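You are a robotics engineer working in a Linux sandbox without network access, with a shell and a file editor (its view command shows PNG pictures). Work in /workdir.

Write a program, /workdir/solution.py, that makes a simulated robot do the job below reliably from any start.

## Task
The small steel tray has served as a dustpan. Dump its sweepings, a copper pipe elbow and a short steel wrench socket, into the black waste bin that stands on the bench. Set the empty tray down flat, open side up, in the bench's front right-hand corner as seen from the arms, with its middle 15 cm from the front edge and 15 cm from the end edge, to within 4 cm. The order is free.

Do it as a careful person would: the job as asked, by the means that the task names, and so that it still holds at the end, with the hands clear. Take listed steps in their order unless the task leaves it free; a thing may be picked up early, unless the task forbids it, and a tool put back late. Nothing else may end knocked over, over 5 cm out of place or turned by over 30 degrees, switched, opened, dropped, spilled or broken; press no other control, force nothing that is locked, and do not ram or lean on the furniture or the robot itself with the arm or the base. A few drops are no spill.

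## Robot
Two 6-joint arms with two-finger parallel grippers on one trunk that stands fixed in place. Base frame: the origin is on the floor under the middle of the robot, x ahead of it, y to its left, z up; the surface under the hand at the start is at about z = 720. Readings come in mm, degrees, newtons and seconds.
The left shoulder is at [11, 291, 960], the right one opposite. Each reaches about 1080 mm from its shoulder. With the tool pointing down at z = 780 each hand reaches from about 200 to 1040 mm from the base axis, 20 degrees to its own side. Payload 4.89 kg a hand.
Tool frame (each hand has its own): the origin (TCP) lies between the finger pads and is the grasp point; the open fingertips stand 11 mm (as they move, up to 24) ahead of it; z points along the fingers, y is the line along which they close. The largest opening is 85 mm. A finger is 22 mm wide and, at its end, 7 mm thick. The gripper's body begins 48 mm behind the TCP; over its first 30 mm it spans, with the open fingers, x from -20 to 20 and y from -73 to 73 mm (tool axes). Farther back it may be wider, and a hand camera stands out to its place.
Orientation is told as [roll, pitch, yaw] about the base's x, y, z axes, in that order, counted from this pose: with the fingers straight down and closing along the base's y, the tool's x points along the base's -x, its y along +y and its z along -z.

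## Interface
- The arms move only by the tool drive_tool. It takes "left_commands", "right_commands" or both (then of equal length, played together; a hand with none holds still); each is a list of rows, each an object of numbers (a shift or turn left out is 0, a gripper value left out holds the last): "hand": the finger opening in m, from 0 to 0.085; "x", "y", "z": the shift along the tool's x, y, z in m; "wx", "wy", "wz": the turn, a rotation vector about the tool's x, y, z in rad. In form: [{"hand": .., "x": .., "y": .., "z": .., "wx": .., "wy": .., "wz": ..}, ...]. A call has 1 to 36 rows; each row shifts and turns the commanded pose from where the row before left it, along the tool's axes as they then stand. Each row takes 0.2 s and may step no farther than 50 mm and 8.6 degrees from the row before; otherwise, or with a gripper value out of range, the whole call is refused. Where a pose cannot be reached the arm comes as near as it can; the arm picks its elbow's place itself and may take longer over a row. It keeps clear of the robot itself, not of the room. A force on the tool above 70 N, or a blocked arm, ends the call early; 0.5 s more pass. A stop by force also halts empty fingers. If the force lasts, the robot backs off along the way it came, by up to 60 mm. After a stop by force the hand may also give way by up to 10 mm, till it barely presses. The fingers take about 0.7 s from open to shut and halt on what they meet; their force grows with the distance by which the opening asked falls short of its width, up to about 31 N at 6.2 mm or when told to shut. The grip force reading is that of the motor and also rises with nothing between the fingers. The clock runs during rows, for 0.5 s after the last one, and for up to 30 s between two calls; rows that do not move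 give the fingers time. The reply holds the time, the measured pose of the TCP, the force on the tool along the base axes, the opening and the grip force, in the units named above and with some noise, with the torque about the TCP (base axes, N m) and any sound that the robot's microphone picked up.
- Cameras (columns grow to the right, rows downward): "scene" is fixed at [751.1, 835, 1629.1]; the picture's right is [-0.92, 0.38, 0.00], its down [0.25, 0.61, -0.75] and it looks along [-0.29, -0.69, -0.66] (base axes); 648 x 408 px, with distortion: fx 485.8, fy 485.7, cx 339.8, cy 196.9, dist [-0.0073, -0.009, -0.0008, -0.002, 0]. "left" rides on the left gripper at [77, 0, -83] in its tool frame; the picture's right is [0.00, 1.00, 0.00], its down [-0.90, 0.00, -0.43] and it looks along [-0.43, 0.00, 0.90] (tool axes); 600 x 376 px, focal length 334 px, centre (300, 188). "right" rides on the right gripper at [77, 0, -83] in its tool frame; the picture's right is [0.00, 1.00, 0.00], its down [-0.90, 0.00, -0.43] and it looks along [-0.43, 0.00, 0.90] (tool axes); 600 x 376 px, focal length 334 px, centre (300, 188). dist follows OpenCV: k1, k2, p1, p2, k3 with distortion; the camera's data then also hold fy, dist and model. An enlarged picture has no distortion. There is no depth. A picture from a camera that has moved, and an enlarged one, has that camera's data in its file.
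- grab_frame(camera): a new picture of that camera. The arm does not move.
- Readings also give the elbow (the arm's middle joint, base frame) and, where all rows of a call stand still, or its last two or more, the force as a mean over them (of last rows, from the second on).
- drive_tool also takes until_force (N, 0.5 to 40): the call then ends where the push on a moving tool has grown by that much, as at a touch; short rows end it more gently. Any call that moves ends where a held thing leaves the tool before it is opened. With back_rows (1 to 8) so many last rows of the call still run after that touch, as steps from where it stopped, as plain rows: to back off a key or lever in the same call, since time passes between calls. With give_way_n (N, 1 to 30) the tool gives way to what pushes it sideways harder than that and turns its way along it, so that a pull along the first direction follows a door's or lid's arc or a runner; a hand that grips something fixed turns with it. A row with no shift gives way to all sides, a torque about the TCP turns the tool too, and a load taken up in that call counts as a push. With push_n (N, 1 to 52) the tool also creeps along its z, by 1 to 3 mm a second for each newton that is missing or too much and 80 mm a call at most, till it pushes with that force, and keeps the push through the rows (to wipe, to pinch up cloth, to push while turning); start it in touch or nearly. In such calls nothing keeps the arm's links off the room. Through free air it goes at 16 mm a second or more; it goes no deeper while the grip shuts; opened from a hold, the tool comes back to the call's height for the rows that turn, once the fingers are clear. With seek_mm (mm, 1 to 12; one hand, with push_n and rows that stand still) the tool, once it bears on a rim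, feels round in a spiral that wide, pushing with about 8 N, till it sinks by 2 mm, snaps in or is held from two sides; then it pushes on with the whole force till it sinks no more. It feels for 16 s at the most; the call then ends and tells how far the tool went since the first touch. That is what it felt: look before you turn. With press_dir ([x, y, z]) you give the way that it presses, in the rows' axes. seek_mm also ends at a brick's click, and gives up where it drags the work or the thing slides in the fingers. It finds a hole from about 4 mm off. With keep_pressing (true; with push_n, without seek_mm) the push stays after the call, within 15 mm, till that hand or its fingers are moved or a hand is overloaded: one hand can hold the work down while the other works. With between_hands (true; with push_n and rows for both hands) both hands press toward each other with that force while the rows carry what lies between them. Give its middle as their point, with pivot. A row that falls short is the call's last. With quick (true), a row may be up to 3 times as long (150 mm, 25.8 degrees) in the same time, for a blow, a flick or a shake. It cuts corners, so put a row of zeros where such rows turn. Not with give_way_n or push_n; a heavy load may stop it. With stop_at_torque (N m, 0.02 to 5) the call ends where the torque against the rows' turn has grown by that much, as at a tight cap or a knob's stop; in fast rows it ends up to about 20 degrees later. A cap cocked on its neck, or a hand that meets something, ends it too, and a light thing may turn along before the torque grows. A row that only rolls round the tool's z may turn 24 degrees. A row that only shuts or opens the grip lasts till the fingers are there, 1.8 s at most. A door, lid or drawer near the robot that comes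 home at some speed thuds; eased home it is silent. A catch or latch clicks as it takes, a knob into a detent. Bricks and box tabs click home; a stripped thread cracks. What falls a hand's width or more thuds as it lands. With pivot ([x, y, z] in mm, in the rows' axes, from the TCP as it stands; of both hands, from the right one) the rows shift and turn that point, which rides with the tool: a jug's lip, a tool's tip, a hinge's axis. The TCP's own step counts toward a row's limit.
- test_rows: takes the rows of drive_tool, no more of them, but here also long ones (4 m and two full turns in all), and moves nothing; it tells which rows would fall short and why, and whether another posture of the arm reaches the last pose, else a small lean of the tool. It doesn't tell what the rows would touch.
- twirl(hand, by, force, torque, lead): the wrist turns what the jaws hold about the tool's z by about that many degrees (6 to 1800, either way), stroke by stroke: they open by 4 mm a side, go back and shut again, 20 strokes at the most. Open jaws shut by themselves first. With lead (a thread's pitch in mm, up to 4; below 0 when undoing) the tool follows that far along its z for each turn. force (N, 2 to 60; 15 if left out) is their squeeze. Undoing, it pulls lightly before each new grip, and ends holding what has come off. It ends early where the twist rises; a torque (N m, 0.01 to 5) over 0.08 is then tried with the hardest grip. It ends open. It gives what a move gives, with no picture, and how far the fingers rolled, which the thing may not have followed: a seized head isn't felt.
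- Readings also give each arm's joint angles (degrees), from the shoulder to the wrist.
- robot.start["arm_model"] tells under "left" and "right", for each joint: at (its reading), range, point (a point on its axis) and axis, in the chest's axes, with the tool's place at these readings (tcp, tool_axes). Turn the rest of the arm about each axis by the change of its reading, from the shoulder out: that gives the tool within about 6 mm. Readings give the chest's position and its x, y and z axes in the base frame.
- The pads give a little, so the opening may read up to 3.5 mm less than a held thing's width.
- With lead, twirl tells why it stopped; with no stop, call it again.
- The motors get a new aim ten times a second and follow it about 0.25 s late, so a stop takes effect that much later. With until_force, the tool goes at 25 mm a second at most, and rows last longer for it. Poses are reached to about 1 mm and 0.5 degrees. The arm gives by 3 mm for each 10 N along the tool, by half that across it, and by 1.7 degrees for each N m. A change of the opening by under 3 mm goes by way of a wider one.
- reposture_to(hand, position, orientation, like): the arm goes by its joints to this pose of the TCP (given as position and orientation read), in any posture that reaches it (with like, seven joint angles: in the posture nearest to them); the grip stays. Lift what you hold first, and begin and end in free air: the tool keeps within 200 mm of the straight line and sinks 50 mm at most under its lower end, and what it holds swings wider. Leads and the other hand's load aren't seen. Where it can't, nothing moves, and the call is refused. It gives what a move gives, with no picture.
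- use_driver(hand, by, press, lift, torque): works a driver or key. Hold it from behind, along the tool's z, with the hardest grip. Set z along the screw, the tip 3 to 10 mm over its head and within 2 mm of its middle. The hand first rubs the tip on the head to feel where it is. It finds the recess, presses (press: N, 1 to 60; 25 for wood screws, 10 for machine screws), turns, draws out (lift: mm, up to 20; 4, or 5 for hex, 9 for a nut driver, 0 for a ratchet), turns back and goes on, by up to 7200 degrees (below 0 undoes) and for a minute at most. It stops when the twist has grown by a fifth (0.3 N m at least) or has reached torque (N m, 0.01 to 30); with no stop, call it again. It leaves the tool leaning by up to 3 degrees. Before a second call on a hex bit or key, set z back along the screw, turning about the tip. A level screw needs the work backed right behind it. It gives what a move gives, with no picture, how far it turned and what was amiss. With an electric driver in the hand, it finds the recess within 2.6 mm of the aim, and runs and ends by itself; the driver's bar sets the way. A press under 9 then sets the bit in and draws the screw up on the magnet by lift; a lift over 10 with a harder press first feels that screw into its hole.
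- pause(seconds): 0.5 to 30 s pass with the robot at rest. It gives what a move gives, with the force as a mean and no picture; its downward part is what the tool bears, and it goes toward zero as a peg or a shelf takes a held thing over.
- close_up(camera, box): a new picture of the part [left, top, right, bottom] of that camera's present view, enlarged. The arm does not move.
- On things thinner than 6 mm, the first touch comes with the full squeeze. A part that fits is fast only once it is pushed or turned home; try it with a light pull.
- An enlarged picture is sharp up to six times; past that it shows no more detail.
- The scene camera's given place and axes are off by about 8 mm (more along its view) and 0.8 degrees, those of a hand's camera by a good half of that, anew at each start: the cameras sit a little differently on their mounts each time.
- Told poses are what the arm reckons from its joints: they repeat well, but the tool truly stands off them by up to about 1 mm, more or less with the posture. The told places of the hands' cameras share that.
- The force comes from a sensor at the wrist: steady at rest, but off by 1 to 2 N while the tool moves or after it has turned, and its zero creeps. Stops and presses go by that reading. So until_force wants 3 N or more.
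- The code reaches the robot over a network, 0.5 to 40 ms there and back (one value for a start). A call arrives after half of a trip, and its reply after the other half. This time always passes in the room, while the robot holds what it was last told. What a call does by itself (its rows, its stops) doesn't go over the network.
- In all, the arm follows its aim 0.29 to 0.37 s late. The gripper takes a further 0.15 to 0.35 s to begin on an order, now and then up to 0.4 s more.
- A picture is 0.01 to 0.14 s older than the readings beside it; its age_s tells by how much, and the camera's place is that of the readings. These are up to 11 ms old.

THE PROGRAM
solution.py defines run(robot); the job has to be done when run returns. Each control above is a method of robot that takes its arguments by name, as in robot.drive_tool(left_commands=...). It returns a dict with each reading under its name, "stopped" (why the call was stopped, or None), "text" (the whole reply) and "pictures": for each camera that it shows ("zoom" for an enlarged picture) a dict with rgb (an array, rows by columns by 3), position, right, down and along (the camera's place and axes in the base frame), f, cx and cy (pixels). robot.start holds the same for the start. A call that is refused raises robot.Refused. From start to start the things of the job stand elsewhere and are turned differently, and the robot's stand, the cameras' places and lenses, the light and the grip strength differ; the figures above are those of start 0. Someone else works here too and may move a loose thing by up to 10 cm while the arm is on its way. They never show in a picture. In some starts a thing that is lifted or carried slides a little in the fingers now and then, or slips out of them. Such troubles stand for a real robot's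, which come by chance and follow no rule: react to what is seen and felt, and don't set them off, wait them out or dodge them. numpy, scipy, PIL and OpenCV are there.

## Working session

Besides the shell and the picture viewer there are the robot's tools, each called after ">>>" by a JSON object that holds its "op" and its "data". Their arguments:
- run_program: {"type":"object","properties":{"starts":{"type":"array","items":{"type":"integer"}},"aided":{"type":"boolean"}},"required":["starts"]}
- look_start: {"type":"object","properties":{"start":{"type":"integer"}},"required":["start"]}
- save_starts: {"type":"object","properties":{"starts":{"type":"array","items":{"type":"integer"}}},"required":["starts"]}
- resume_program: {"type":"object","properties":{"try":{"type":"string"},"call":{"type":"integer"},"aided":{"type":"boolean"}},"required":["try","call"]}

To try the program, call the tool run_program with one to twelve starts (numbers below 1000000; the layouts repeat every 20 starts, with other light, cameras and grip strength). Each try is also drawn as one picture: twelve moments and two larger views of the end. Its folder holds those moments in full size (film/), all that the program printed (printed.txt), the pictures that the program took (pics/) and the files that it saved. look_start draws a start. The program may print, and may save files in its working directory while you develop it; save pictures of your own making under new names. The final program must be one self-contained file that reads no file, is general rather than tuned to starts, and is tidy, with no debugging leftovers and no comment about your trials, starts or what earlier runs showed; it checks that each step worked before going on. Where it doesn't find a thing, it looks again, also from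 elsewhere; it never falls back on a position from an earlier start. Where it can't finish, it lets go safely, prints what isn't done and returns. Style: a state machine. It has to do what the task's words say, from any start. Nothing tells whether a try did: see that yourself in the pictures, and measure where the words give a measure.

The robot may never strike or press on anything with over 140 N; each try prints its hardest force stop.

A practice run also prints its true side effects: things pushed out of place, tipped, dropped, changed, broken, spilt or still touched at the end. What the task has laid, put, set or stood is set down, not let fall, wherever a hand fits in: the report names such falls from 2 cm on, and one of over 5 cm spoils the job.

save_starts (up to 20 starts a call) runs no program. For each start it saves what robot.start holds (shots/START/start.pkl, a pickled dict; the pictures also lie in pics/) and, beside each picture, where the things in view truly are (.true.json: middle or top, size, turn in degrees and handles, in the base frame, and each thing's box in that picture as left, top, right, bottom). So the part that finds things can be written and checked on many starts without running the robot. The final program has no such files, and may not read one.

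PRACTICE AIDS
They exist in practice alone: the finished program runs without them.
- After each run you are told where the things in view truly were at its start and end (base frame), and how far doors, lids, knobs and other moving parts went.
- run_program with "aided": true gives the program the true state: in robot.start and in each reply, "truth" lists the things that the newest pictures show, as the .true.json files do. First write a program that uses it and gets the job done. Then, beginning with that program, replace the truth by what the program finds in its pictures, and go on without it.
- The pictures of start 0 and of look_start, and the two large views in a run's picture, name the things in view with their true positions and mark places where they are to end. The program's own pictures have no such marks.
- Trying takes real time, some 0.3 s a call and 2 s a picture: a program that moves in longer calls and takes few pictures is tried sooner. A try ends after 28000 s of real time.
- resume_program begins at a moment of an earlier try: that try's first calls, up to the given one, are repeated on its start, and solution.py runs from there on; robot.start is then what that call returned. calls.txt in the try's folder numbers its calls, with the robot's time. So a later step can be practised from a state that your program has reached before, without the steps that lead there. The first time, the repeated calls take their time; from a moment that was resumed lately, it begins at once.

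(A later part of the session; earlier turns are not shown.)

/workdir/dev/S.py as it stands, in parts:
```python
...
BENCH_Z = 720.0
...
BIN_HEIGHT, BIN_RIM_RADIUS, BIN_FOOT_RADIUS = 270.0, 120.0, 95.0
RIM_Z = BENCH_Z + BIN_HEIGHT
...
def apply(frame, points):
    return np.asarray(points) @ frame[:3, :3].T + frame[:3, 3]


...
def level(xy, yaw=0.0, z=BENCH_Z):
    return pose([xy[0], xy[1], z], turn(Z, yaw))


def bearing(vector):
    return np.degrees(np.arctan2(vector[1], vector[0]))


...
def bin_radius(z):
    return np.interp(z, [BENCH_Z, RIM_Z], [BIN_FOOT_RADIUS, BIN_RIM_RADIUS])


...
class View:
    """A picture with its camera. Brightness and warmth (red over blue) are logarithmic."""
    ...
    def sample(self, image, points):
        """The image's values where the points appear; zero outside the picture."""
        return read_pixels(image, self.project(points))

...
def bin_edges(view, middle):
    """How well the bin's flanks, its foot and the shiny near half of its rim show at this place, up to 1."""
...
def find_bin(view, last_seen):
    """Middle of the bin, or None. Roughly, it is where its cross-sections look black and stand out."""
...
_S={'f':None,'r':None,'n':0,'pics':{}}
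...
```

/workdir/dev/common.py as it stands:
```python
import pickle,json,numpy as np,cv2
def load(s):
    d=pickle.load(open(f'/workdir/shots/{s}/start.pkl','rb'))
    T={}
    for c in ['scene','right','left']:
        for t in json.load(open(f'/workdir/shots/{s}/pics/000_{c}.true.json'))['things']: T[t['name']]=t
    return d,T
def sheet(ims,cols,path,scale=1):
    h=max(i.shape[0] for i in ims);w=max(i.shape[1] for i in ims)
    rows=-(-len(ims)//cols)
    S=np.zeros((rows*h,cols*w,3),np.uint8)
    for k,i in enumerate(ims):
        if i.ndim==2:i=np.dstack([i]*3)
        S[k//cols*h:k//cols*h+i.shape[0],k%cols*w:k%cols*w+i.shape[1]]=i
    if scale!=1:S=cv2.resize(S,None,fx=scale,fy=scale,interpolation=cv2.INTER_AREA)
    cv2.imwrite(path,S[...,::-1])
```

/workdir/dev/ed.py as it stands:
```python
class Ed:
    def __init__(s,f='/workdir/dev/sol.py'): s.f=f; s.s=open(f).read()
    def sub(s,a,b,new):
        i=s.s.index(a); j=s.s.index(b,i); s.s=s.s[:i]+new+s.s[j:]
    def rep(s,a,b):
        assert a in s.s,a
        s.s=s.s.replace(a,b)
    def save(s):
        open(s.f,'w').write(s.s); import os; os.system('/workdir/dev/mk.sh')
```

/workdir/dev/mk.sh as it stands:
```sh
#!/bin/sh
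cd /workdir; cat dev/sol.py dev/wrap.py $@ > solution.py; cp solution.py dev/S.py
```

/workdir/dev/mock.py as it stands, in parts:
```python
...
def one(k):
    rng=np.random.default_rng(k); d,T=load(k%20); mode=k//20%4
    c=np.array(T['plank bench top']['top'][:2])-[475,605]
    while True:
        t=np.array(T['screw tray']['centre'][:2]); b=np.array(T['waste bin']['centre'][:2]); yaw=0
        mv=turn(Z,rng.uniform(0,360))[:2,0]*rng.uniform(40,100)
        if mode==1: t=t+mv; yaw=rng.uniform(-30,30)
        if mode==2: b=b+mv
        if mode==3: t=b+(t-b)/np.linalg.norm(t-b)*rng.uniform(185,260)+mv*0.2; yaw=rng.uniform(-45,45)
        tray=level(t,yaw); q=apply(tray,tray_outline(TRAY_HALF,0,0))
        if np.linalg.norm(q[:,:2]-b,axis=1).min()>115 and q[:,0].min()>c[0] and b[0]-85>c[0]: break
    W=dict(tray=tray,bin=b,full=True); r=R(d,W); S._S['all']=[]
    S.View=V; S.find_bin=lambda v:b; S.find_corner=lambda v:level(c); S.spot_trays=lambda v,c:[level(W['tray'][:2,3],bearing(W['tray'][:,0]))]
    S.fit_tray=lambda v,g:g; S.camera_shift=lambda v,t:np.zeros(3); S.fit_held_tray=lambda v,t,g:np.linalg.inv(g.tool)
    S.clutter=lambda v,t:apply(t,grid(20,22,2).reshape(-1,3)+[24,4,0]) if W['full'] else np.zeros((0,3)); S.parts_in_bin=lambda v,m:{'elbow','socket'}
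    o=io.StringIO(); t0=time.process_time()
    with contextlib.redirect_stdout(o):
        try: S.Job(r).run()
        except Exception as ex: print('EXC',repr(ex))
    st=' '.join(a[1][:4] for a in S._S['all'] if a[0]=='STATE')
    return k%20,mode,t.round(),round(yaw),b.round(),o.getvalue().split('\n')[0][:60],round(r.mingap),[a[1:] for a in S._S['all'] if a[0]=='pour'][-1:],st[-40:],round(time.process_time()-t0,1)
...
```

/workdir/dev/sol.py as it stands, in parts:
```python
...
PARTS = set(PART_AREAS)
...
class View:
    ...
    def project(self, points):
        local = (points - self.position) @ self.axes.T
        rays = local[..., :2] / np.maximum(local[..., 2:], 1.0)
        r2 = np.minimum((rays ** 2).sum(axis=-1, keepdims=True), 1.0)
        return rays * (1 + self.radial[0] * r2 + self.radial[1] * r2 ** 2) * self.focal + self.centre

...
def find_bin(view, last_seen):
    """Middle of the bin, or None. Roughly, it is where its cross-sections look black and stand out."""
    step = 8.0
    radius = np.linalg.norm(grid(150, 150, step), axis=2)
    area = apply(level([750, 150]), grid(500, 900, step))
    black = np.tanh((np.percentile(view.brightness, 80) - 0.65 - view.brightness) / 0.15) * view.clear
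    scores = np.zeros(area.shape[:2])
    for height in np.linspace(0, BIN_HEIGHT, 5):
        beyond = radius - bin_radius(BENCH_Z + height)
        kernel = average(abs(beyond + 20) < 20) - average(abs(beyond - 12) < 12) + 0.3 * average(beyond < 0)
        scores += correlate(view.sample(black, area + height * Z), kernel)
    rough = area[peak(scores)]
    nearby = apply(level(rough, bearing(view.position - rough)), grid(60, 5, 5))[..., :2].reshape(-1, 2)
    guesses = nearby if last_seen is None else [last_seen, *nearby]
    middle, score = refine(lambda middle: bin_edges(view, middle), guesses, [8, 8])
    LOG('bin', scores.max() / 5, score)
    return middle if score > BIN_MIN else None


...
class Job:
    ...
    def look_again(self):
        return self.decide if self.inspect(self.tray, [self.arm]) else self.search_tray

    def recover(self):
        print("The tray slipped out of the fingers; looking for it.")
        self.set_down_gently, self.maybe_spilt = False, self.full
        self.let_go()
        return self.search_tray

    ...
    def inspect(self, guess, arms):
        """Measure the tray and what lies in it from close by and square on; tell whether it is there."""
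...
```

```bash
cd /workdir/dev; python - <<'E'
from ed import Ed
e=Ed()
e.rep("= 0.3, 0.3, 0.3, 0.22, 0.3, 0.1","= 0.3, 0.25, 0.3, 0.22, 0.3, 0.1")
e.rep("""            if self.in_bin == PARTS:
                return self.look_again
        return self.search_part
""","""            if self.in_bin == PARTS:
                return self.check_corner
        return self.search_part

    def check_corner(self):
        \"\"\"Make sure that the tray still stands where it was set down.\"\"\"
        return self.decide if self.inspect(self.tray, self.arms) else self.search_tray
""")
e.rep("""    def look_again(self):
        return""","""    def look_again(self):
        \"\"\"Measure the tray anew with the hand that has just worked on it.\"\"\"
        return""")
e.rep("""    def recover(self):
        print""","""    def recover(self):
        \"\"\"Start over from wherever the tray has landed.\"\"\"
        print""")
e.save()
E
sed -i 's/S.find_bin=lambda v:b/S.find_bin=lambda v,l:b/' mock.py; cat mock.py | head -80; cat summ.py
```

```text
import sys,copy,time,io,contextlib
from common import *; import S
from S import *
from multiprocessing import Pool
class R:
    class Refused(Exception): pass
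    def __init__(s,d,W):
        s.start=d; s.r=dict(d); s.W=W; s.A={k:Arm(s,k) for k in('left','right')}; s.hold=None; s.mingap=1e9; s.t=0
    def drive_tool(s,until_force=None,**k):
        side='left' if 'left_commands' in k else 'right'; a=s.A[side]; a.readings=s.r
        T=a.tool; j=np.array(a.read('joint angles'))[a.used]; r=dict(s.r); r['stopped']=None; r['heard']=None
        for row in k[side+'_commands']:
            s.t+=0.2
            if 'hand' in row:
                s.hold=np.linalg.inv(T)@s.W['tray'] if row['hand']==0 else None
                r[side+'_gripper_width']=2.8 if row['hand']==0 else row['hand']*1000
            T=T@pose([1000*row.get(c,0) for c in 'xyz'],cv2.Rodrigues(np.array([row.get(c,0.) for c in('wx','wy','wz')]))[0])
            j,p=a.solve(j,T); s.mingap=min(s.mingap,a.gap_to_bin(p,T,s.W['bin']))
            if s.hold is not None:
                s.W['tray']=T@s.hold
                q=apply(s.W['tray'],np.vstack([tray_outline(TRAY_HALF,0,z) for z in (0,16)]))
                s.mingap=min(s.mingap,np.min(np.maximum(np.linalg.norm(q[:,:2]-s.W['bin'],axis=1)-bin_radius(q[:,2]),q[:,2]-RIM_Z)))
                if tilt_of(s.W['tray'])>110: s.W['full']=False; r['heard']='thud'
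            if until_force and T[2,3]<752.5: r['stopped']='touch'; break
        jj=np.zeros(7); jj[a.used]=j
        r[side+'_position']=T[:3,3]; r[side+'_orientation']=Rotation.from_matrix(T[:3,:3]@TOOL_DOWN).as_euler('xyz',True); r[side+'_joint angles']=jj
        s.r=r; return r
    def grab_frame(s,camera): return {'pictures':{camera:None}}
    def close_up(s,**k): return {'pictures':{'zoom':None}}
class V:
    def __init__(s,*a,**k): s.position=np.zeros(3)
    def project(s,p): return p[...,:2]
def one(k):
    rng=np.random.default_rng(k); d,T=load(k%20); mode=k//20%4
    c=np.array(T['plank bench top']['top'][:2])-[475,605]
    while True:
        t=np.array(T['screw tray']['centre'][:2]); b=np.array(T['waste bin']['centre'][:2]); yaw=0
        mv=turn(Z,rng.uniform(0,360))[:2,0]*rng.uniform(40,100)
        if mode==1: t=t+mv; yaw=rng.uniform(-30,30)
        if mode==2: b=b+mv
        if mode==3: t=b+(t-b)/np.linalg.norm(t-b)*rng.uniform(185,260)+mv*0.2; yaw=rng.uniform(-45,45)
        tray=level(t,yaw); q=apply(tray,tray_outline(TRAY_HALF,0,0))
        if np.linalg.norm(q[:,:2]-b,axis=1).min()>115 and q[:,0].min()>c[0] and b[0]-85>c[0]: break
    W=dict(tray=tray,bin=b,full=True); r=R(d,W); S._S['all']=[]
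    S.View=V; S.find_bin=lambda v,l:b; S.find_corner=lambda v:level(c); S.spot_trays=lambda v,c:[level(W['tray'][:2,3],bearing(W['tray'][:,0]))]
    S.fit_tray=lambda v,g:g; S.camera_shift=lambda v,t:np.zeros(3); S.fit_held_tray=lambda v,t,g:np.linalg.inv(g.tool)
    S.clutter=lambda v,t:apply(t,grid(20,22,2).reshape(-1,3)+[24,4,0]) if W['full'] else np.zeros((0,3)); S.parts_in_bin=lambda v,m:{'elbow','socket'}
    o=io.StringIO(); t0=time.process_time()
    with contextlib.redirect_stdout(o):
        try: S.Job(r).run()
        except Exception as ex: print('EXC',repr(ex))
    st=' '.join(a[1][:4] for a in S._S['all'] if a[0]=='STATE')
    return k%20,mode,t.round(),round(yaw),b.round(),o.getvalue().split('\n')[0][:60],round(r.mingap),[a[1:] for a in S._S['all'] if a[0]=='pour'][-1:],st[-40:],round(time.process_time()-t0,1)
if __name__=='__main__':
    ks=eval(sys.argv[1]); n=0; cpu=[]
    for k,x in zip(ks,Pool(2).imap(one,ks)):
        cpu.append(x[-1])
        if len(sys.argv)>2 or not x[5].startswith('Done') or x[6]<8: print(k,*x,flush=True); n+=1
    print(n,'of',len(ks),'cpu',np.percentile(cpu,[50,90,100]))
import sys,glob,re
for d in sorted(sum([glob.glob(f'/workdir/runs/{p}*') for p in sys.argv[1].split(',')],[])):
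    L=open(d+'/log.txt').read().split('\n')
    print('==',d.split('/')[-1],' '.join(l[6:10] for l in L if l.startswith('STATE')))
    for k in sys.argv[2:]:
        if k.startswith('E'):
            print('  ',k,' '.join(re.sub(r'\s+',' ',(re.search(r'ERR \w+ (\[.*?\]|na)',l).group(1))) for l in L if l.startswith('  ERR '+k[1:]))[:260])
        else: print('  ',k,'|'.join(re.sub(r'\s+',' ',l[len(k)+1:]) for l in L if l.startswith(k+' '))[:260])
```

>>> {"op": "run_program", "data": {"starts": [82,91,94,96,97,80,83,85], "aided": true}}

```text
start 82: the program ran to its end; ended at 118 s after 81 calls; force stops 0; side effects: none; picture: runs/018_start82/film.png
truly, at the start (base frame, mm): copper elbow middle [734.0, -20.0, 736.0], turned -90.0 degrees; waste bin middle [700.0, 435.0, 855.0], turned -94.0 degrees; socket middle [682.0, -20.0, 738.0], turned -90.0 degrees; screw tray middle [710.0, -20.0, 728.0], turned -90.0 degrees; plank bench top top [1040.0, 140.0, 720.0], turned -90.0 degrees
truly, at the end (base frame, mm): copper elbow middle [758.0, 460.0, 737.0], turned 107.0 degrees; waste bin middle [700.0, 435.0, 855.0], turned -95.0 degrees; socket middle [634.0, 398.0, 732.0], turned -3.0 degrees; screw tray middle [713.0, -313.0, 728.0], turned -89.0 degrees; plank bench top top [1040.0, 140.0, 720.0], turned -90.0 degrees
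The tray slipped out of the fingers; looking for it.
Done: the elbow and the socket are in the bin, and the empty tray stands in the corner.

start 91: the program ran to its end; ended at 184 s after 145 calls; force stops 0; side effects: none; picture: runs/018_start91/film.png
truly, at the start (base frame, mm): copper elbow middle [684.0, 30.0, 736.0], turned -90.0 degrees; waste bin middle [620.0, 527.0, 855.0], turned 92.0 degrees; socket middle [632.0, 30.0, 738.0], turned -90.0 degrees; screw tray middle [660.0, 30.0, 728.0], turned -90.0 degrees; plank bench top top [990.0, 190.0, 720.0], turned -90.0 degrees
truly, at the end (base frame, mm): copper elbow middle [645.0, 456.0, 737.0], turned 147.0 degrees; waste bin middle [619.0, 527.0, 855.0], turned 92.0 degrees; socket middle [618.0, 603.0, 732.0], turned 38.0 degrees; screw tray middle [662.0, -265.0, 728.0], turned -90.0 degrees; plank bench top top [990.0, 190.0, 720.0], turned -90.0 degrees
The tray slipped out of the fingers; looking for it.
The tray slipped out of the fingers; looking for it.
The tray slipped out of the fingers; looking for it.
The tray slipped out of the fingers; looking for it.
Done: the elbow and the socket are in the bin, and the empty tray stands in the corner.

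start 94: the program ran to its end; ended at 14 s after 11 calls; force stops 0; side effects: none; picture: runs/018_start94/film.png
truly, at the start (base frame, mm): copper elbow middle [634.0, -20.0, 736.0], turned -90.0 degrees; waste bin middle [563.0, 507.0, 855.0], turned 77.0 degrees; socket middle [582.0, -20.0, 738.0], turned -90.0 degrees; screw tray middle [610.0, -20.0, 728.0], turned -90.0 degrees; plank bench top top [940.0, 140.0, 720.0], turned -90.0 degrees
truly, at the end (base frame, mm): copper elbow middle [634.0, -20.0, 736.0], turned -90.0 degrees; waste bin middle [563.0, 507.0, 855.0], turned 77.0 degrees; socket middle [582.0, -20.0, 738.0], turned -90.0 degrees; screw tray middle [610.0, -20.0, 728.0], turned -90.0 degrees; plank bench top top [940.0, 140.0, 720.0], turned -90.0 degrees
Gave up: the bin is not to be seen.
Not done: the elbow has not been seen in the bin.
Not done: the socket has not been seen in the bin.
Not done: the empty tray has not been set down in the corner.

start 96: the program ran to its end; ended at 85 s after 62 calls; force stops 0; side effects: none; picture: runs/018_start96/film.png
truly, at the start (base frame, mm): copper elbow middle [634.0, -20.0, 736.0], turned -90.0 degrees; waste bin middle [582.0, 229.0, 855.0], turned -84.0 degrees; socket middle [582.0, -20.0, 738.0], turned -90.0 degrees; screw tray middle [610.0, -20.0, 728.0], turned -90.0 degrees; plank bench top top [940.0, 140.0, 720.0], turned -90.0 degrees
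truly, at the end (base frame, mm): copper elbow middle [589.0, 238.0, 736.0], turned -143.0 degrees; waste bin middle [582.0, 229.0, 855.0], turned -83.0 degrees; socket middle [583.0, 148.0, 738.0], turned 73.0 degrees; screw tray middle [616.0, -319.0, 728.0], turned -91.0 degrees; plank bench top top [940.0, 140.0, 720.0], turned -90.0 degrees
The tray slipped out of the fingers; looking for it.
Done: the elbow and the socket are in the bin, and the empty tray stands in the corner.

start 97: the program ran to its end; ended at 67 s after 47 calls; force stops 0; side effects: none; picture: runs/018_start97/film.png
truly, at the start (base frame, mm): copper elbow middle [634.0, 30.0, 736.0], turned -90.0 degrees; waste bin middle [607.0, 227.0, 855.0], turned 1.0 degrees; socket middle [582.0, 30.0, 738.0], turned -90.0 degrees; screw tray middle [610.0, 30.0, 728.0], turned -90.0 degrees; plank bench top top [940.0, 190.0, 720.0], turned -90.0 degrees
truly, at the end (base frame, mm): copper elbow middle [638.0, 280.0, 736.0], turned -93.0 degrees; waste bin middle [606.0, 227.0, 855.0], turned 1.0 degrees; socket middle [548.0, 174.0, 738.0], turned 69.0 degrees; screw tray middle [613.0, -270.0, 728.0], turned -90.0 degrees; plank bench top top [940.0, 190.0, 720.0], turned -90.0 degrees
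Done: the elbow and the socket are in the bin, and the empty tray stands in the corner.

start 80: the program ran to its end; ended at 66 s after 47 calls; force stops 0; side effects: none; picture: runs/018_start80/film.png
truly, at the start (base frame, mm): copper elbow middle [684.0, -70.0, 736.0], turned -90.0 degrees; waste bin middle [620.0, 411.0, 855.0], turned -18.0 degrees; socket middle [632.0, -70.0, 738.0], turned -90.0 degrees; screw tray middle [660.0, -70.0, 728.0], turned -90.0 degrees; plank bench top top [990.0, 90.0, 720.0], turned -90.0 degrees
truly, at the end (base frame, mm): copper elbow middle [653.0, 372.0, 737.0], turned 57.0 degrees; waste bin middle [620.0, 411.0, 855.0], turned -17.0 degrees; socket middle [614.0, 330.0, 733.0], turned -107.0 degrees; screw tray middle [671.0, -368.0, 728.0], turned -90.0 degrees; plank bench top top [990.0, 90.0, 720.0], turned -90.0 degrees
Done: the elbow and the socket are in the bin, and the empty tray stands in the corner.

start 83: the program ran to its end; ended at 67 s after 47 calls; force stops 0; side effects: none; picture: runs/018_start83/film.png
truly, at the start (base frame, mm): copper elbow middle [684.0, 30.0, 736.0], turned -90.0 degrees; waste bin middle [633.0, 330.0, 855.0], turned -155.0 degrees; socket middle [632.0, 30.0, 738.0], turned -90.0 degrees; screw tray middle [660.0, 30.0, 728.0], turned -90.0 degrees; plank bench top top [990.0, 190.0, 720.0], turned -90.0 degrees
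truly, at the end (base frame, mm): copper elbow middle [670.0, 323.0, 737.0], turned 73.0 degrees; waste bin middle [631.0, 329.0, 855.0], turned -155.0 degrees; socket middle [647.0, 250.0, 732.0], turned 81.0 degrees; screw tray middle [663.0, -269.0, 728.0], turned -90.0 degrees; plank bench top top [990.0, 190.0, 720.0], turned -90.0 degrees
Done: the elbow and the socket are in the bin, and the empty tray stands in the corner.

start 85: the program ran to its end; ended at 64 s after 47 calls; force stops 0; side effects: none; picture: runs/018_start85/film.png
truly, at the start (base frame, mm): copper elbow middle [734.0, 30.0, 736.0], turned -90.0 degrees; waste bin middle [716.0, 313.0, 855.0], turned 5.0 degrees; socket middle [682.0, 30.0, 738.0], turned -90.0 degrees; screw tray middle [710.0, 30.0, 728.0], turned -90.0 degrees; plank bench top top [1040.0, 190.0, 720.0], turned -90.0 degrees
truly, at the end (base frame, mm): copper elbow middle [773.0, 343.0, 737.0], turned -20.0 degrees; waste bin middle [714.0, 312.0, 855.0], turned 5.0 degrees; socket middle [739.0, 240.0, 738.0], turned -93.0 degrees; screw tray middle [713.0, -272.0, 728.0], turned -90.0 degrees
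Done: the elbow and the socket are in the bin, and the empty tray stands in the corner.
```

```bash
cd /workdir; cut -c1-170 runs/018_start94/log.txt; ls runs/018_start94/pics; python dev/summ.py 018 bin Ebin
```

```text
STATE survey
    t 1.7 left 1 [ 436.5  184.7 1262.3] [14.4 -6.6  0.  78.5 71.8 90.  14.4] 16.3  
    t 3.5 right 1 [ 449.1 -152.1 1233. ] [18.1 -3.8  0.  80.4 76.6 90.  18.1] 16.6  
    t 6.6 left 12 [ 440.   720.  1319.6] [ -69.2   11.5    0.    51.6   33.3   61.6 -140.3] 16.3  
bin 0.49 0.2
bin 0.49 0.2
    t 8.3 left 3 [ 560.5  720.6 1319.9] [ -56.1   32.     0.    21.1   25.5   62.  -138. ] 16.3  
bin 0.64 0.12
    t 10.1 left 5 [ 360.2  720.1 1320.2] [ -80.4    3.8    0.    60.4   30.7   62.5 -145.6] 16.3  
bin 0.55 0.24
    t 11.1 right 1 [ 449.1 -152.1 1233. ] [18.1 -3.8  0.  80.4 76.6 90.  18.1] 16.6  
    t 14.0 right 10 [ 439.8 -450.4 1320.3] [ -52.6  -13.9    0.    79.4   37.9   51.9 -130.4] 16.6  
END ('copper elbow', [634.0, -20.0, 736.0], 0) ('socket', [582.0, -20.0, 738.0], 0) ('screw tray', [610.0, -20.0, 728.0], 0) ('waste bin', [563.0, 507.0, 855.0], 0)
000_left.json
000_left.png
000_right.json
000_right.png
000_scene.json
000_scene.png
005_left.json
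005_left.png
006_left.json
006_left.png
008_left.json
008_left.png
010_left.json
010_left.png
== 018_start80 surv sear deci gras lift pour deli look deci chec chec deci fini
   bin 0.72 0.57|0.95 0.59|0.95 0.6|0.95 0.6|0.95 0.59|0.93 0.61|0.96 0.59|0.96 0.59|0.94 0.6
   Ebin [-6.9 -2.1] [-6.1 -1.1] [-6.1 -1.5] [-5.9 -1.2] [-6.4 -1.1] [-5.2 0.5] [-6.4 -1.2] [-6.4 -1.1] [-0.8 8.6]
== 018_start82 surv sear deci deci gras look deci gras lift pour put_ deli reco sear deci gras deli look deci chec chec deci fini
   bin 0.81 0.5|0.96 0.56|0.96 0.55|0.96 0.55|0.96 0.55|0.82 0.52|0.39 0.19|0.38 0.17|0.46 0.29|0.62 0.44|0.9 0.42|0.69 0.36|0.97 0.54|0.97 0.54|0.97 0.54|0.97 0.54|0.97 0.55
   Ebin [-2.1 -6.6] [-1.4 -6.9] [-1.9 -7.5] [-1.2 -6.1] [-1.7 -7.4] [-5.1 7.9] [-8.3 7.7] [-3.3 3.5] [-7.7 7.3] [-7.5 9.2] [-1. 0.] [-1.1 0.2] [-0.9 0.2] [-1. -0.] [-4.3 5.4]
== 018_start83 surv sear deci gras lift pour deli look deci chec chec deci fini
   bin 0.8 0.55|0.86 0.57|0.86 0.58|0.85 0.58|0.83 0.58|0.84 0.6|0.85 0.57|0.85 0.58|0.91 0.61
   Ebin [-1.3 3.7] [-2.1 3.1] [-1.8 2.8] [-1.9 2.4] [-1.7 2.6] [-1.7 3.2] [-1.9 3. ] [-1.7 3.2] [ -3.4 -25.4]
== 018_start85 surv sear deci gras lift pour deli look deci chec chec deci fini
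   bin 0.86 0.58|0.85 0.58|0.85 0.58|0.84 0.57|0.82 0.58|0.88 0.6|0.9 0.61|0.9 0.6|0.96 0.59
   Ebin [ -2.7 -12.2] [ -3.3 -10.4] [ -3.2 -10.6] [ -3.3 -10.9] [ -3.2 -10.7] [ -3.2 -10. ] [ -3.4 -10.8] [ -3.3 -10.4] [ -1.2 -18.6]
== 018_start91 surv sear deci deci gras lift reco sear deci sear look deci gras lift pour deli reco sear deci gras deli reco sear deci gras deli reco sear deci gras deli look deci chec chec deci fini
   bin 0.54 0.13|0.54 0.13|0.69 0.16|0.61 0.36|1.08 0.57|1.07 0.57|1.08 0.56|1.09 0.57|0.78 0.42|0.56 0.18|0.56 0.19|0.64 0.32|1.07 0.57|1.07 0.56|1.07 0.56|1.06 0.58|1.07 0.57|1.07 0.57|0.94 0.44|0.75 0.43|0.93 0.37|0.25 0.09|0.25 0.09|0.52 0.27|1.09 0.53|1.09 0.52|
   Ebin [20. -9.2] [4.6 7.3] [4.6 7.6] [4.7 8.2] [4.7 7.7] [-0.4 -5. ] [ 0.6 -1.3] [-1.7 4.3] [-1.6 5.1] [-1.5 4.5] [-1.5 4.4] [-1.6 4.7] [-1.3 4.6] [-1.4 -4.8] [-0.5 -4.9] [-1.3 -5.8] [ 44.1 237.8] [-3.7 4.2] [-3.7 4.7] [-3.8 4.4] [-3.7 4.9] [-3.9 5.1] [-3.8 4.8] [-3
== 018_start94 surv
   bin 0.49 0.2|0.49 0.2|0.64 0.12|0.55 0.24
   Ebin 
== 018_start96 surv sear deci gras lift pour deli reco sear deci gras deli look deci chec chec deci fini
   bin 0.82 0.54|0.81 0.53|0.82 0.53|0.81 0.52|0.8 0.53|0.79 0.53|0.81 0.54|0.81 0.53|0.81 0.52|0.81 0.53|0.81 0.53|0.96 0.6
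   Ebin [-16.3 13.3] [-14.9 14.3] [-15.3 14.1] [-15.3 13.9] [-15.2 13.9] [-14.6 15.5] [-15.4 14. ] [-15.2 13.9] [-15.3 14.1] [-15.4 14. ] [-15.3 14.1] [ 4.2 -1.5]
== 018_start97 surv sear deci gras lift pour deli look deci chec chec deci fini
   bin 0.81 0.52|0.81 0.5|0.81 0.49|0.81 0.49|0.8 0.5|0.82 0.51|0.81 0.5|0.81 0.49|0.94 0.63
   Ebin [-9.7 3.2] [-9.7 2.9] [-9.4 2.9] [-9.4 2.8] [-9.1 3. ] [-8.4 4.9] [-9.7 2.8] [-9.4 2.4] [-0.9 -3. ]
```

```bash
cd /workdir; grep -v '^bin\|ERR bin\|^spot\|^fit\|^corner' runs/018_start91/log.txt | sed -E 's/\] \[[^]]*\]/]/' | cut -c1-150 | sed -n 10,190p
```

```text
STATE search_tray
    t 18.4 right 6 [ 592.7  -33.9 1117.2] 17.2  
    t 20.5 right 6 [673.9  32.7 898.2] 17.2  
fingers 0.64 [10 11]
clutter [1735 1366 1002  645]
  ERR tray [-4.3 -0.5  0. ] yaw -0.34 tilt 0.0 0 [655.7  29.5 728. ]
STATE decide
pour left -1 0 -10
    t 24.9 right 15 [ 439.3 -448.  1320.1] 17.2  
    t 29.2 left 18 [670.1  28.8 897. ] 16.4  
fingers 0.62 [18  5]
clutter [1655 1206  803  452]
  ERR tray [-1.5  1.1  0. ] yaw 0.11 tilt 0.0 0 [658.5  31.1 728. ]
STATE decide
pour left -1 0 30
STATE grasp
    t 31.9 left 5 [672.9 -12.6 795.5] 16.4  
    t 35.6 left 15 [672.8 -12.9 750.4] 16.4  stopped in row 15 (left hand): the force on the tool changed by as muc
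touch True -0.88
    t 36.4 left 1 [672.2 -12.4 751.5] 16.4  
    t 37.8 left 1 [672.2 -12.5 751.6] 3.2  
held 0.28 [-0.7 -1.3  0.5 -0.1 -1.9]
STATE lift
    t 40.2 left 14 [665.9 110.5 911.8] 0.0  stopped in row 9 (left hand): the held thing left the tool; the comman
STATE recover
    t 41.4 left 1 [664.2 108.5 912.5] 16.8  
STATE search_tray
    t 42.8 right 3 [ 560.7 -449.5 1319.1] 17.2  
    t 46.9 left 17 [ 440.6  719.9 1320.9] 16.8  
    t 50.8 right 12 [ 592.4  -35.1 1118. ] 17.2  
    t 52.9 right 6 [670.9  34.5 897.9] 17.2  
clutter [1642 1261  925  553]
  ERR tray [-3.7  0.6  0. ] yaw -0.02 tilt 0.0 0 [656.3  36.6 728. ]
STATE decide
STATE search_part
    t 55.8 right 6 [ 593.1  -33.2 1115.7] 17.2  
    t 57.5 right 5 [ 590.8 -264.4 1116.4] 17.2  
    t 61.7 right 11 [ 516.9  236.4 1114.6] 17.2  
    t 64.0 right 8 [ 722.1  -34.1 1116.5] 17.2  
    t 67.2 right 12 [ 439.  -447.8 1319.9] 17.2  
    t 70.3 left 8 [ 590.4  486.2 1116.2] 16.8  
STATE look_again
    t 74.2 left 11 [669.6  35.5 896.8] 16.8  
clutter [1585 1155  782  455]
  ERR tray [-1.2  2.1  0. ] yaw -0.13 tilt 0.0 0 [658.8  38.1 728. ]
STATE decide
pour left -1 0 30
STATE grasp
    t 77.0 left 5 [669.5  -6.6 795.4] 16.8  
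    t 80.6 left 15 [669.8  -6.6 750.3] 16.8  stopped in row 15 (left hand): the force on the tool changed by as muc
touch True -0.98
    t 82.3 left 1 [669.7  -6.4 751.4] 16.8  
    t 83.5 left 1 [669.   -7.4 751.3] 3.2  
held 0.23 [ 1.1 -2.1  1.9 -0.9  0.5]
STATE lift
    t 87.1 left 14 [ 651.7  266.8 1086.2] 3.2  
held 0.19 [ 4.3  2.5  2.  -1.   1.7]
  ERR held [-1.7  0.6 -1.2] yaw 0.69 tilt 5.69 3 [ 642.3  311.6 1058.8]
STATE pour
    t 89.2 left 7 [ 674.5  499.  1086.4] 3.2  
held 0.27 [ 4.4  1.6  3.3 -2.2  1.1]
  ERR held [-0.3 -1.3 -1. ] yaw 0.41 tilt 5.22 4 [ 637.7  523.7 1059. ]
    t 94.0 left 20 [ 575.1  560.4 1074.8] 3.2 thud, thud, thud 
    t 100.1 left 27 [ 651.9  265.7 1087. ] 3.2  
STATE deliver
    t 104.6 left 19 [ 669.  -291.8  793.5] 0.0 thud stopped in row 19 (left hand): the held thing left the tool; the comma
STATE recover
    t 105.8 left 1 [ 669.5 -291.5  794. ] 16.8  
    t 106.8 left 2 [ 669.6 -291.5  858.9] 16.8  
STATE search_tray
    t 108.2 right 3 [ 560.4 -448.7 1318.7] 17.2  
    t 113.7 left 24 [ 438.1  720.1 1320. ] 16.8  
    t 116.9 right 12 [ 593.8  -33.5 1117.9] 17.2  
    t 118.9 right 6 [ 664.4 -119.3  897.3] 17.2  
clutter [0 0 0 0]
  ERR tray [-4.1 -0.3  0. ] yaw -0.61 tilt 0.0 0 [ 650.9 -120.3  728. ]
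STATE decide
STATE grasp
    t 120.8 right 5 [ 664.4 -164.5  795.4] 17.2  
    t 124.4 right 15 [ 664.  -164.5  750.2] 17.2  stopped in row 15 (right hand): the force on the tool changed by as mu
touch True -1.08
    t 125.2 right 1 [ 663.  -164.   751.1] 17.2  
    t 126.4 right 1 [ 663.8 -164.3  751.2] 2.8  
held 0.31 [-1.  -2.6 -1.   0.4 -3. ]
STATE deliver
    t 128.1 right 5 [ 673.2 -307.7  786.9] 0.0  
STATE recover
    t 129.4 right 1 [ 673.3 -307.7  786.9] 16.8  
    t 130.4 right 2 [ 673.7 -307.7  851.1] 16.8  
STATE search_tray
    t 133.8 right 9 [ 591.6  -34.6 1117. ] 16.8  
    t 136.6 right 6 [ 669.2 -186.3  897.3] 16.8  
clutter [0 0 0 0]
  ERR tray [-4.1 -0.3  0. ] yaw 0.06 tilt 0.0 0 [ 654.9 -184.3  728. ]
STATE decide
STATE grasp
    t 138.5 right 5 [ 665.9 -228.4  796.2] 16.8  
    t 142.1 right 15 [ 667.8 -228.9  750.3] 17.2  stopped in row 15 (right hand): the force on the tool changed by as mu
touch True -0.98
    t 142.9 right 1 [ 666.8 -228.4  751.3] 16.8  
    t 144.2 right 1 [ 666.8 -228.5  751.4] 2.8  
held 0.31 [-1.1 -1.7 -0.8  0.5 -1.8]
STATE deliver
    t 145.7 right 4 [ 673.6 -307.8  786.5] 3.2  
held 0.1 [33.   0.6  0.7 -1.3  0.4]
    t 146.8 right 1 [ 673.2 -307.5  766.8] 0.0  stopped in row 1 (right hand): the held thing left the tool; the comma
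STATE recover
    t 148.1 right 1 [ 673.3 -307.5  766.6] 16.8  
    t 149.1 right 2 [ 673.5 -307.6  831.3] 16.8  
STATE search_tray
    t 151.8 right 9 [ 592.2  -33.9 1117.9] 16.8  
    t 154.0 right 7 [ 674.4 -263.6  896.3] 16.8  
clutter [3 0 0 0]
  ERR tray [-3.6 -0.7  0. ] yaw -0.29 tilt 0.0 0 [ 660.4 -264.7  728. ]
STATE decide
STATE grasp
    t 155.8 right 5 [ 674.7 -308.3  794.7] 16.8  
    t 159.4 right 15 [ 675.3 -308.2  750.2] 16.8  stopped in row 15 (right hand): the force on the tool changed by as mu
touch True -1.08
    t 160.2 right 1 [ 674.  -308.6  751.4] 16.8  
    t 161.5 right 1 [ 673.2 -308.1  751.3] 2.8  
held 0.31 [-0.9 -1.8 -0.7  0.5 -1.8]
STATE deliver
    t 162.6 right 2 [ 673.1 -308.   786. ] 2.8  
held 0.32 [-0.5 -0.3  0.7  1.1 -1.8]
  ERR held [-2.2  0.9 -0.6] yaw -0.26 tilt 1.52 0 [ 661.8 -264.1  761.4]
    t 163.5 right 1 [ 671.5 -308.3  766. ] 2.8  
    t 165.4 right 8 [ 672.5 -308.4  751.7] 3.2  stopped in row 7 (right hand): the force on the tool changed by as muc
down 0.18
  ERR release [-2.1  1.  -0.8] yaw -0.12 tilt 0.19 1 [ 660.9 -264.   728.2]
    t 166.7 right 1 [ 672.3 -308.5  751.5] 16.8  
    t 167.7 right 2 [ 670.9 -309.   815.6] 16.8  
STATE look_again
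    t 169.2 right 4 [ 674.9 -263.8  898.7] 16.8  
clutter [0 0 0 0]
  ERR tray [-3.8  0.1  0. ] yaw -0.12 tilt 0.0 0 [ 658.2 -264.9  728. ]
STATE decide
STATE check_bin
    t 172.4 right 12 [ 442.3 -451.2 1319.5] 16.8  
    t 174.6 left 8 [ 635.7  531.1 1076.9] 16.8  
inbin 1391 38.64
STATE check_corner
    t 177.9 left 8 [ 439.   720.5 1318.1] 16.8  
    t 180.9 right 12 [ 670.6 -262.7  896.6] 16.8  
clutter [0 0 0 0]
  ERR tray [-3.5  0.   0. ] yaw -0.37 tilt 0.0 0 [ 658.5 -265.   728. ]
STATE decide
STATE finish
    t 184.2 right 12 [ 438.4 -450.9 1318.9] 16.8  
END ('copper elbow', [645.0, 456.0, 737.0], 0) ('socket', [618.0, 603.0, 732.0], 90) ('screw tray', [662.0, -265.0, 728.0], 0) ('waste bin', [619.0, 5
```

```bash
cd /workdir; cat dev/vbin.py dev/tbin.py dev/common.py; grep -n "ERR bin" runs/018_start91/log.txt | sed -n 15,19p; ls runs/018_start91 | tr '\n' ' ' | cut -c1-900; python - <<'E'
import cv2,numpy as np
d='runs/018_start94/pics/'
im=[cv2.resize(cv2.imread(d+f),(600,376)) for f in ['000_left.png','000_right.png','000_scene.png','005_left.png','008_left.png','010_left.png']]
cv2.imwrite('dev/show.png',np.vstack([np.hstack(im[:3]),np.hstack(im[3:])]))
E
```

```text
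import sys,glob,pickle
from common import *; import S
from S import *
ims=[];last=None
for f in sorted(sum([glob.glob(f'/workdir/runs/{p}*/chk_*_bin.pkl') for p in sys.argv[1:]],[])):
    d=pickle.load(open(f,'rb')); p=d['pics'][-1]; v=View(p)
    key=(f.split('/')[-2],tuple(np.round(p['along'],2)))
    if key==last: continue
    last=key
    im=p['rgb'].copy(); tr=[t['centre'] for t in d['truth'] or [] if t['name']=='waste bin']
    for c,col in [(d['v'],(255,0,0))]+[(t,(0,255,0)) for t in tr]:
        for z in (720,990):
            t=np.linspace(0,6.28,40); q=v.project(np.c_[c[0]+bin_radius(z)*np.cos(t),c[1]+bin_radius(z)*np.sin(t),0*t+z])
            cv2.polylines(im,[q.astype(np.int32)],True,col,1)
    cv2.putText(im,f.split('/')[-2][9:]+' '+f.split('_')[-2],(2,14),0,0.5,(255,255,0),2); ims.append(im)
sheet(ims[:12],3,'show.png',0.9)
import sys,glob,pickle,time
from common import *; import S
from S import *
last=None
for f in sorted(sum([glob.glob(f'/workdir/runs/{p}*/chk_*_bin.pkl') for p in sys.argv[1:]],[])):
    d=pickle.load(open(f,'rb')); p=d['pics'][-1]; v=View(p)
    tr=[t['centre'] for t in d['truth'] or [] if t['name']=='waste bin']
    t0=time.time(); b=find_bin(v); t1=time.time()
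    key=f.split('/')[-2]
    if key!=last: print('\n',key[9:],end=': ')
    last=key
    print(None if b is None else np.round(b-tr[0][:2]).astype(int) if tr else '?', '%.2f'%S._S['last'][2],end=' ')
print(t1-t0)
import pickle,json,numpy as np,cv2
def load(s):
    d=pickle.load(open(f'/workdir/shots/{s}/start.pkl','rb'))
    T={}
    for c in ['scene','right','left']:
        for t in json.load(open(f'/workdir/shots/{s}/pics/000_{c}.true.json'))['things']: T[t['name']]=t
    return d,T
def sheet(ims,cols,path,scale=1):
    h=max(i.shape[0] for i in ims);w=max(i.shape[1] for i in ims)
    rows=-(-len(ims)//cols)
    S=np.zeros((rows*h,cols*w,3),np.uint8)
    for k,i in enumerate(ims):
        if i.ndim==2:i=np.dstack([i]*3)
        S[k//cols*h:k//cols*h+i.shape[0],k%cols*w:k%cols*w+i.shape[1]]=i
    if scale!=1:S=cv2.resize(S,None,fx=scale,fy=scale,interpolation=cv2.INTER_AREA)
    cv2.imwrite(path,S[...,::-1])
106:  ERR bin [-0.5 -4.9] [619.5 522.1]
120:  ERR bin [-1.3 -5.8] [618.7 521.2]
135:  ERR bin [ 44.1 237.8] [663.1 764.8]
141:  ERR bin [-3.7  4.2] [615.3 531.2]
150:  ERR bin [-3.7  4.7] [615.3 531.7]
calls.txt chk_01_bin.pkl chk_02_bin.pkl chk_03_corner.pkl chk_04_bin.pkl chk_05_bin.pkl chk_06_tray.pkl chk_07_bin.pkl chk_08_tray.pkl chk_09_bin.pkl chk_10_bin.pkl chk_11_bin.pkl chk_12_tray.pkl chk_13_bin.pkl chk_14_bin.pkl chk_15_bin.pkl chk_16_bin.pkl chk_17_bin.pkl chk_18_bin.pkl chk_19_tray.pkl chk_20_bin.pkl chk_21_held.pkl chk_22_bin.pkl chk_23_held.pkl chk_24_bin.pkl chk_25_bin.pkl chk_26_tray.pkl chk_27_bin.pkl chk_28_bin.pkl chk_29_bin.pkl chk_30_tray.pkl chk_31_bin.pkl chk_32_bin.pkl chk_33_bin.pkl chk_34_tray.pkl chk_35_bin.pkl chk_36_held.pkl chk_37_release.pkl chk_38_bin.pkl chk_39_tray.pkl chk_40_bin.pkl chk_41_bin.pkl chk_42_tray.pkl film film.png log.txt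 pics printed.txt solution.py 
```

View /workdir/dev/show.png

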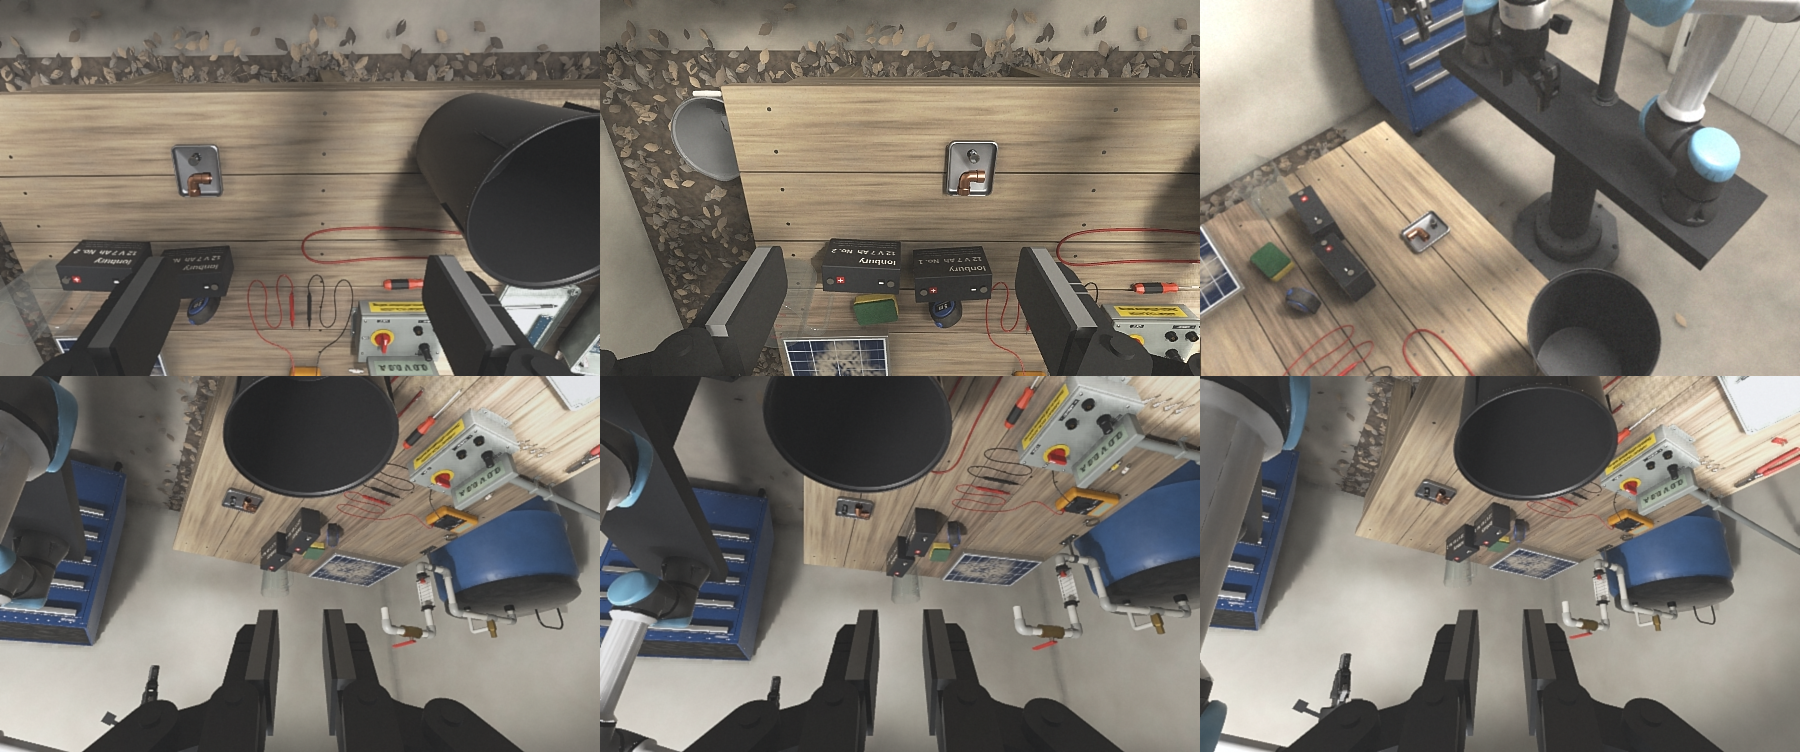

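```bash
cd /workdir/dev; ls ../shots | wc -l; ls ../runs | wc -l; cat ../runs/018_start94/pics/005_left.json | cut -c1-600; echo; cat > binset.py <<'E'
import glob,json,re,pickle,os,cv2,numpy as np
from common import *
D=[]
for s in sorted(map(int,os.listdir('/workdir/shots'))):
    d,T=load(s)
    D.append(('scene',s,d['pictures']['scene'],np.array(T['waste bin']['centre'][:2])))
for r in sorted(glob.glob('/workdir/runs/01[0-9]_*')):
    s=int(r.split('start')[-1]); tr=np.array(load(s%20)[1]['waste bin']['centre'][:2]); last={}
    for f in sorted(glob.glob(r+'/pics/*.json')):
        b=os.path.basename(f)
        if b.startswith('000') or 'true' in b or 'zoom' in b or 'scene' in b: continue
        j=json.load(open(f)); j=j.get('camera',j) if isinstance(j.get('camera'),dict) else j
        if j['position'][2]<1280: continue
        j['rgb']=cv2.imread(f[:-5]+'.png')[...,::-1].copy()
        side=b[4:-5]
        if side in last and np.abs(cv2.blur(j['rgb'],(9,9)).astype(int)-cv2.blur(last[side],(9,9)))[:200,180:420].mean()<6: continue
        last[side]=j['rgb']
        D.append((side,r.split('/')[-1]+'/'+b[:3],j,tr))
pickle.dump(D,open('binset.pkl','wb'))
import collections; print(collections.Counter(d[0] for d in D))
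E
python binset.py
```

```text
60
88
{"position": [391.0, 820.2, 1332.7], "right": [0.8954, 0.4453, 0.0008], "down": [0.1831, -0.3698, 0.9109], "along": [0.4059, -0.8154, -0.4127], "f": 333.5, "cx": 300.0, "cy": 188.0, "age_s": 0.047}

Counter({'left': 237, 'scene': 60, 'right': 26})
```

```bash
cd /workdir/dev; cat > tbin2.py <<'E'
import sys,pickle,time
from common import *; import S
from S import *
from multiprocessing import Pool
D=pickle.load(open('binset.pkl','rb'))
S.BIN_MIN=-1
def one(k):
    kind,name,p,tr=D[k]; v=View(p,fingers=kind!='scene')
    b=S.find_bin(v,eval(sys.argv[1])); sc=S._S['last'][2]
    return kind,name,np.linalg.norm(b-tr),sc,np.linalg.norm(v.position-np.r_[tr,720])
if __name__=='__main__':
    R=Pool(2).map(one,range(len(D)))
    for kind in('scene','left','right'):
        r=np.array([x[2:] for x in R if x[0]==kind]); ok=r[:,0]<0.05*r[:,2]
        print(kind,len(r),'ok',ok.sum(),'err',np.percentile(r[ok,0],[50,90,100]).round(),'rel',(100*np.percentile(r[ok,0]/r[ok,2],[50,90,100])).round(1),'score ok',(100*np.percentile(r[ok,1],[0,2,10,50])).round(),'wrong',(100*np.sort(r[~ok,1])[-8:]).round())
    print([(x[1],round(x[2]),round(x[3],2)) for x in R if x[0]!='scene' and (x[3]<0.35 or x[2]>0.05*x[4])])
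E
python tbin2.py None; python - <<'E'
from ed import Ed
e=Ed()
e.sub('def bin_edges','def find_bin','''def bin_edges(view, middle):
    """How well the bin's outline and the shiny near half of its rim show at this place, up to 1."""
    toward = view.position[:2] - middle
    frame = level(middle, bearing(toward), 0)

    def on_bin(angle, z, grow):
        radius = bin_radius(z) + grow
        return apply(frame, np.stack(np.broadcast_arrays(radius * np.cos(angle), radius * np.sin(angle), z), -1))

    # The outline runs along the near side of the foot, up each flank and round the far side of the rim.
    flare = (BIN_RIM_RADIUS - BIN_FOOT_RADIUS) * (view.position[2] - BENCH_Z) / BIN_HEIGHT
    flank = np.arccos(min((BIN_FOOT_RADIUS + flare) / np.linalg.norm(toward), 1))
    steps = np.linspace(-5, 5, 130)
    margins = np.array([[-3, -7], [3, 7]])[..., None]
    angles = np.sign(steps) * np.interp(abs(steps), [0, 1, 3, 5], [0, flank, flank, np.pi])
    heights = np.interp(abs(steps), [1, 3], [BENCH_Z, RIM_Z]) + margins / 2 * (abs(steps) > 3)
    outline = on_bin(angles, heights, margins)
    inner, outer = view.sample(view.brightness, outline) + 3 * view.sample(view.warmth, outline)
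    seen = view.sample(view.clear, outline).prod(axis=0)
    contrast = np.sum(np.tanh((outer - inner) / 0.5) * seen) / max(seen.sum(), seen.size / 2)
    rim = on_bin(np.linspace(-1.2, 1.2, 30), RIM_Z - 2, -2)
    on, *off = view.sample(view.brightness, np.array([rim, rim + 8 * Z, rim - 8 * Z]))
    return (contrast + np.mean(np.tanh((on - off) / 0.3) * np.all(off, axis=0))) / 2


''')
e.save()
E
python tbin2.py None
```

```text
scene 60 ok 50 err [13. 30. 54.] rel [1.1 2.5 4.2] score ok [23. 36. 47. 53.] wrong [15. 16. 16. 16. 20. 23. 23. 25.]
left 237 ok 232 err [ 7. 14. 22.] rel [0.8 1.7 3. ] score ok [36. 48. 49. 55.] wrong [12. 13. 16. 20. 24.]
right 26 ok 24 err [10. 20. 27.] rel [0.8 1.7 2.5] score ok [19. 19. 23. 44.] wrong [ 9. 27.]
[('018_start82/031', 17, np.float64(0.2)), ('018_start82/032', 15, np.float64(0.21)), ('018_start82/034', 14, np.float64(0.29)), ('018_start91/005', 607, np.float64(0.13)), ('018_start91/008', 576, np.float64(0.16)), ('018_start91/041', 6, np.float64(0.19)), ('018_start91/044', 9, np.float64(0.32)), ('018_start91/096', 523, np.float64(0.09)), ('018_start91/099', 254, np.float64(0.27)), ('018_start94/005', 66, np.float64(0.2)), ('018_start94/008', 589, np.float64(0.12)), ('018_start94/010', 82, np.float64(0.24))]
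scene 60 ok 50 err [13. 31. 54.] rel [1.1 2.6 4.2] score ok [15. 43. 50. 58.] wrong [11. 12. 14. 15. 15. 16. 17. 18.]
left 237 ok 231 err [ 7. 14. 22.] rel [0.8 1.7 2.5] score ok [47. 48. 51. 57.] wrong [12. 13. 14. 14. 15. 17.]
right 26 ok 24 err [ 9. 20. 28.] rel [0.8 1.8 2.6] score ok [16. 20. 27. 44.] wrong [ 5. 20.]
[('018_start82/031', 17, np.float64(0.26)), ('018_start82/032', 13, np.float64(0.27)), ('018_start91/005', 615, np.float64(0.14)), ('018_start91/008', 576, np.float64(0.17)), ('018_start91/010', 120, np.float64(0.15)), ('018_start91/041', 6, np.float64(0.16)), ('018_start91/044', 6, np.float64(0.27)), ('018_start91/096', 523, np.float64(0.05)), ('018_start91/099', 254, np.float64(0.2)), ('018_start94/005', 99, np.float64(0.14)), ('018_start94/008', 591, np.float64(0.12)), ('018_start94/010', 124, np.float64(0.13))]
```

```bash
cd /workdir/dev; sed -i 's/round(x\[3\],2))/int(100*x[3]))/' tbin2.py; python tbin2.py tr; sed -i 's/grid(60, 5, 5))/grid(140, 6, 6))/' sol.py; ./mk.sh; time python tbin2.py None; python - <<'E'
import pickle,numpy as np
from common import *
import S
from S import *
D=pickle.load(open('binset.pkl','rb'))
ims=[]
S.BIN_MIN=-1
for kind,name,p,tr in D:
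    if (kind=='scene' and name<20) or name in('018_start91/005','018_start91/008','018_start91/041','018_start91/096','018_start91/099','018_start82/031'):
        v=View(p,fingers=kind!='scene'); b=find_bin(v,None); sc=S._S['last'][2]
        if kind=='scene' and np.linalg.norm(b-tr)<60: continue
        im=p['rgb'].copy()
        for c,col in ((b,(255,0,0)),(tr,(0,255,0))):
            for z in (720,990):
                t=np.linspace(0,6.28,40); q=v.project(np.c_[c[0]+bin_radius(z)*np.cos(t),c[1]+bin_radius(z)*np.sin(t),0*t+z])
                cv2.polylines(im,[q.astype(np.int32)],True,col,1)
        cv2.putText(im,f'{name} {sc:.2f}',(2,14),0,0.5,(255,255,0),2); ims.append(im)
sheet(ims[:9],3,'show.png',0.8)
E
```

```text
scene 60 ok 60 err [12. 29. 54.] rel [1.  2.5 4.2] score ok [15. 27. 39. 57.] wrong []
left 237 ok 237 err [ 7. 14. 22.] rel [0.8 1.7 2.5] score ok [44. 47. 51. 57.] wrong []
right 26 ok 26 err [10. 20. 28.] rel [0.8 1.7 2.6] score ok [16. 21. 27. 43.] wrong []
[('018_start82/031', 17, 26), ('018_start82/032', 13, 27), ('018_start91/041', 6, 15), ('018_start91/044', 6, 27)]
scene 60 ok 50 err [13. 31. 52.] rel [1.1 2.6 4. ] score ok [16. 43. 50. 58.] wrong [12. 14. 14. 15. 15. 16. 17. 18.]
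left 237 ok 233 err [ 6. 15. 22.] rel [0.8 1.7 2.5] score ok [47. 48. 51. 57.] wrong [14. 15. 17. 18.]
right 26 ok 24 err [10. 22. 28.] rel [0.8 1.8 2.6] score ok [16. 20. 27. 44.] wrong [12. 20.]
[('018_start82/031', 17, 26), ('018_start82/032', 13, 27), ('018_start91/005', 615, 13), ('018_start91/008', 576, 17), ('018_start91/010', 119, 14), ('018_start91/041', 21, 15), ('018_start91/044', 6, 27), ('018_start91/096', 344, 11), ('018_start91/099', 254, 19), ('018_start94/008', 745, 17)]
real	0m15.409s
user	0m29.225s
sys	0m0.336s
```

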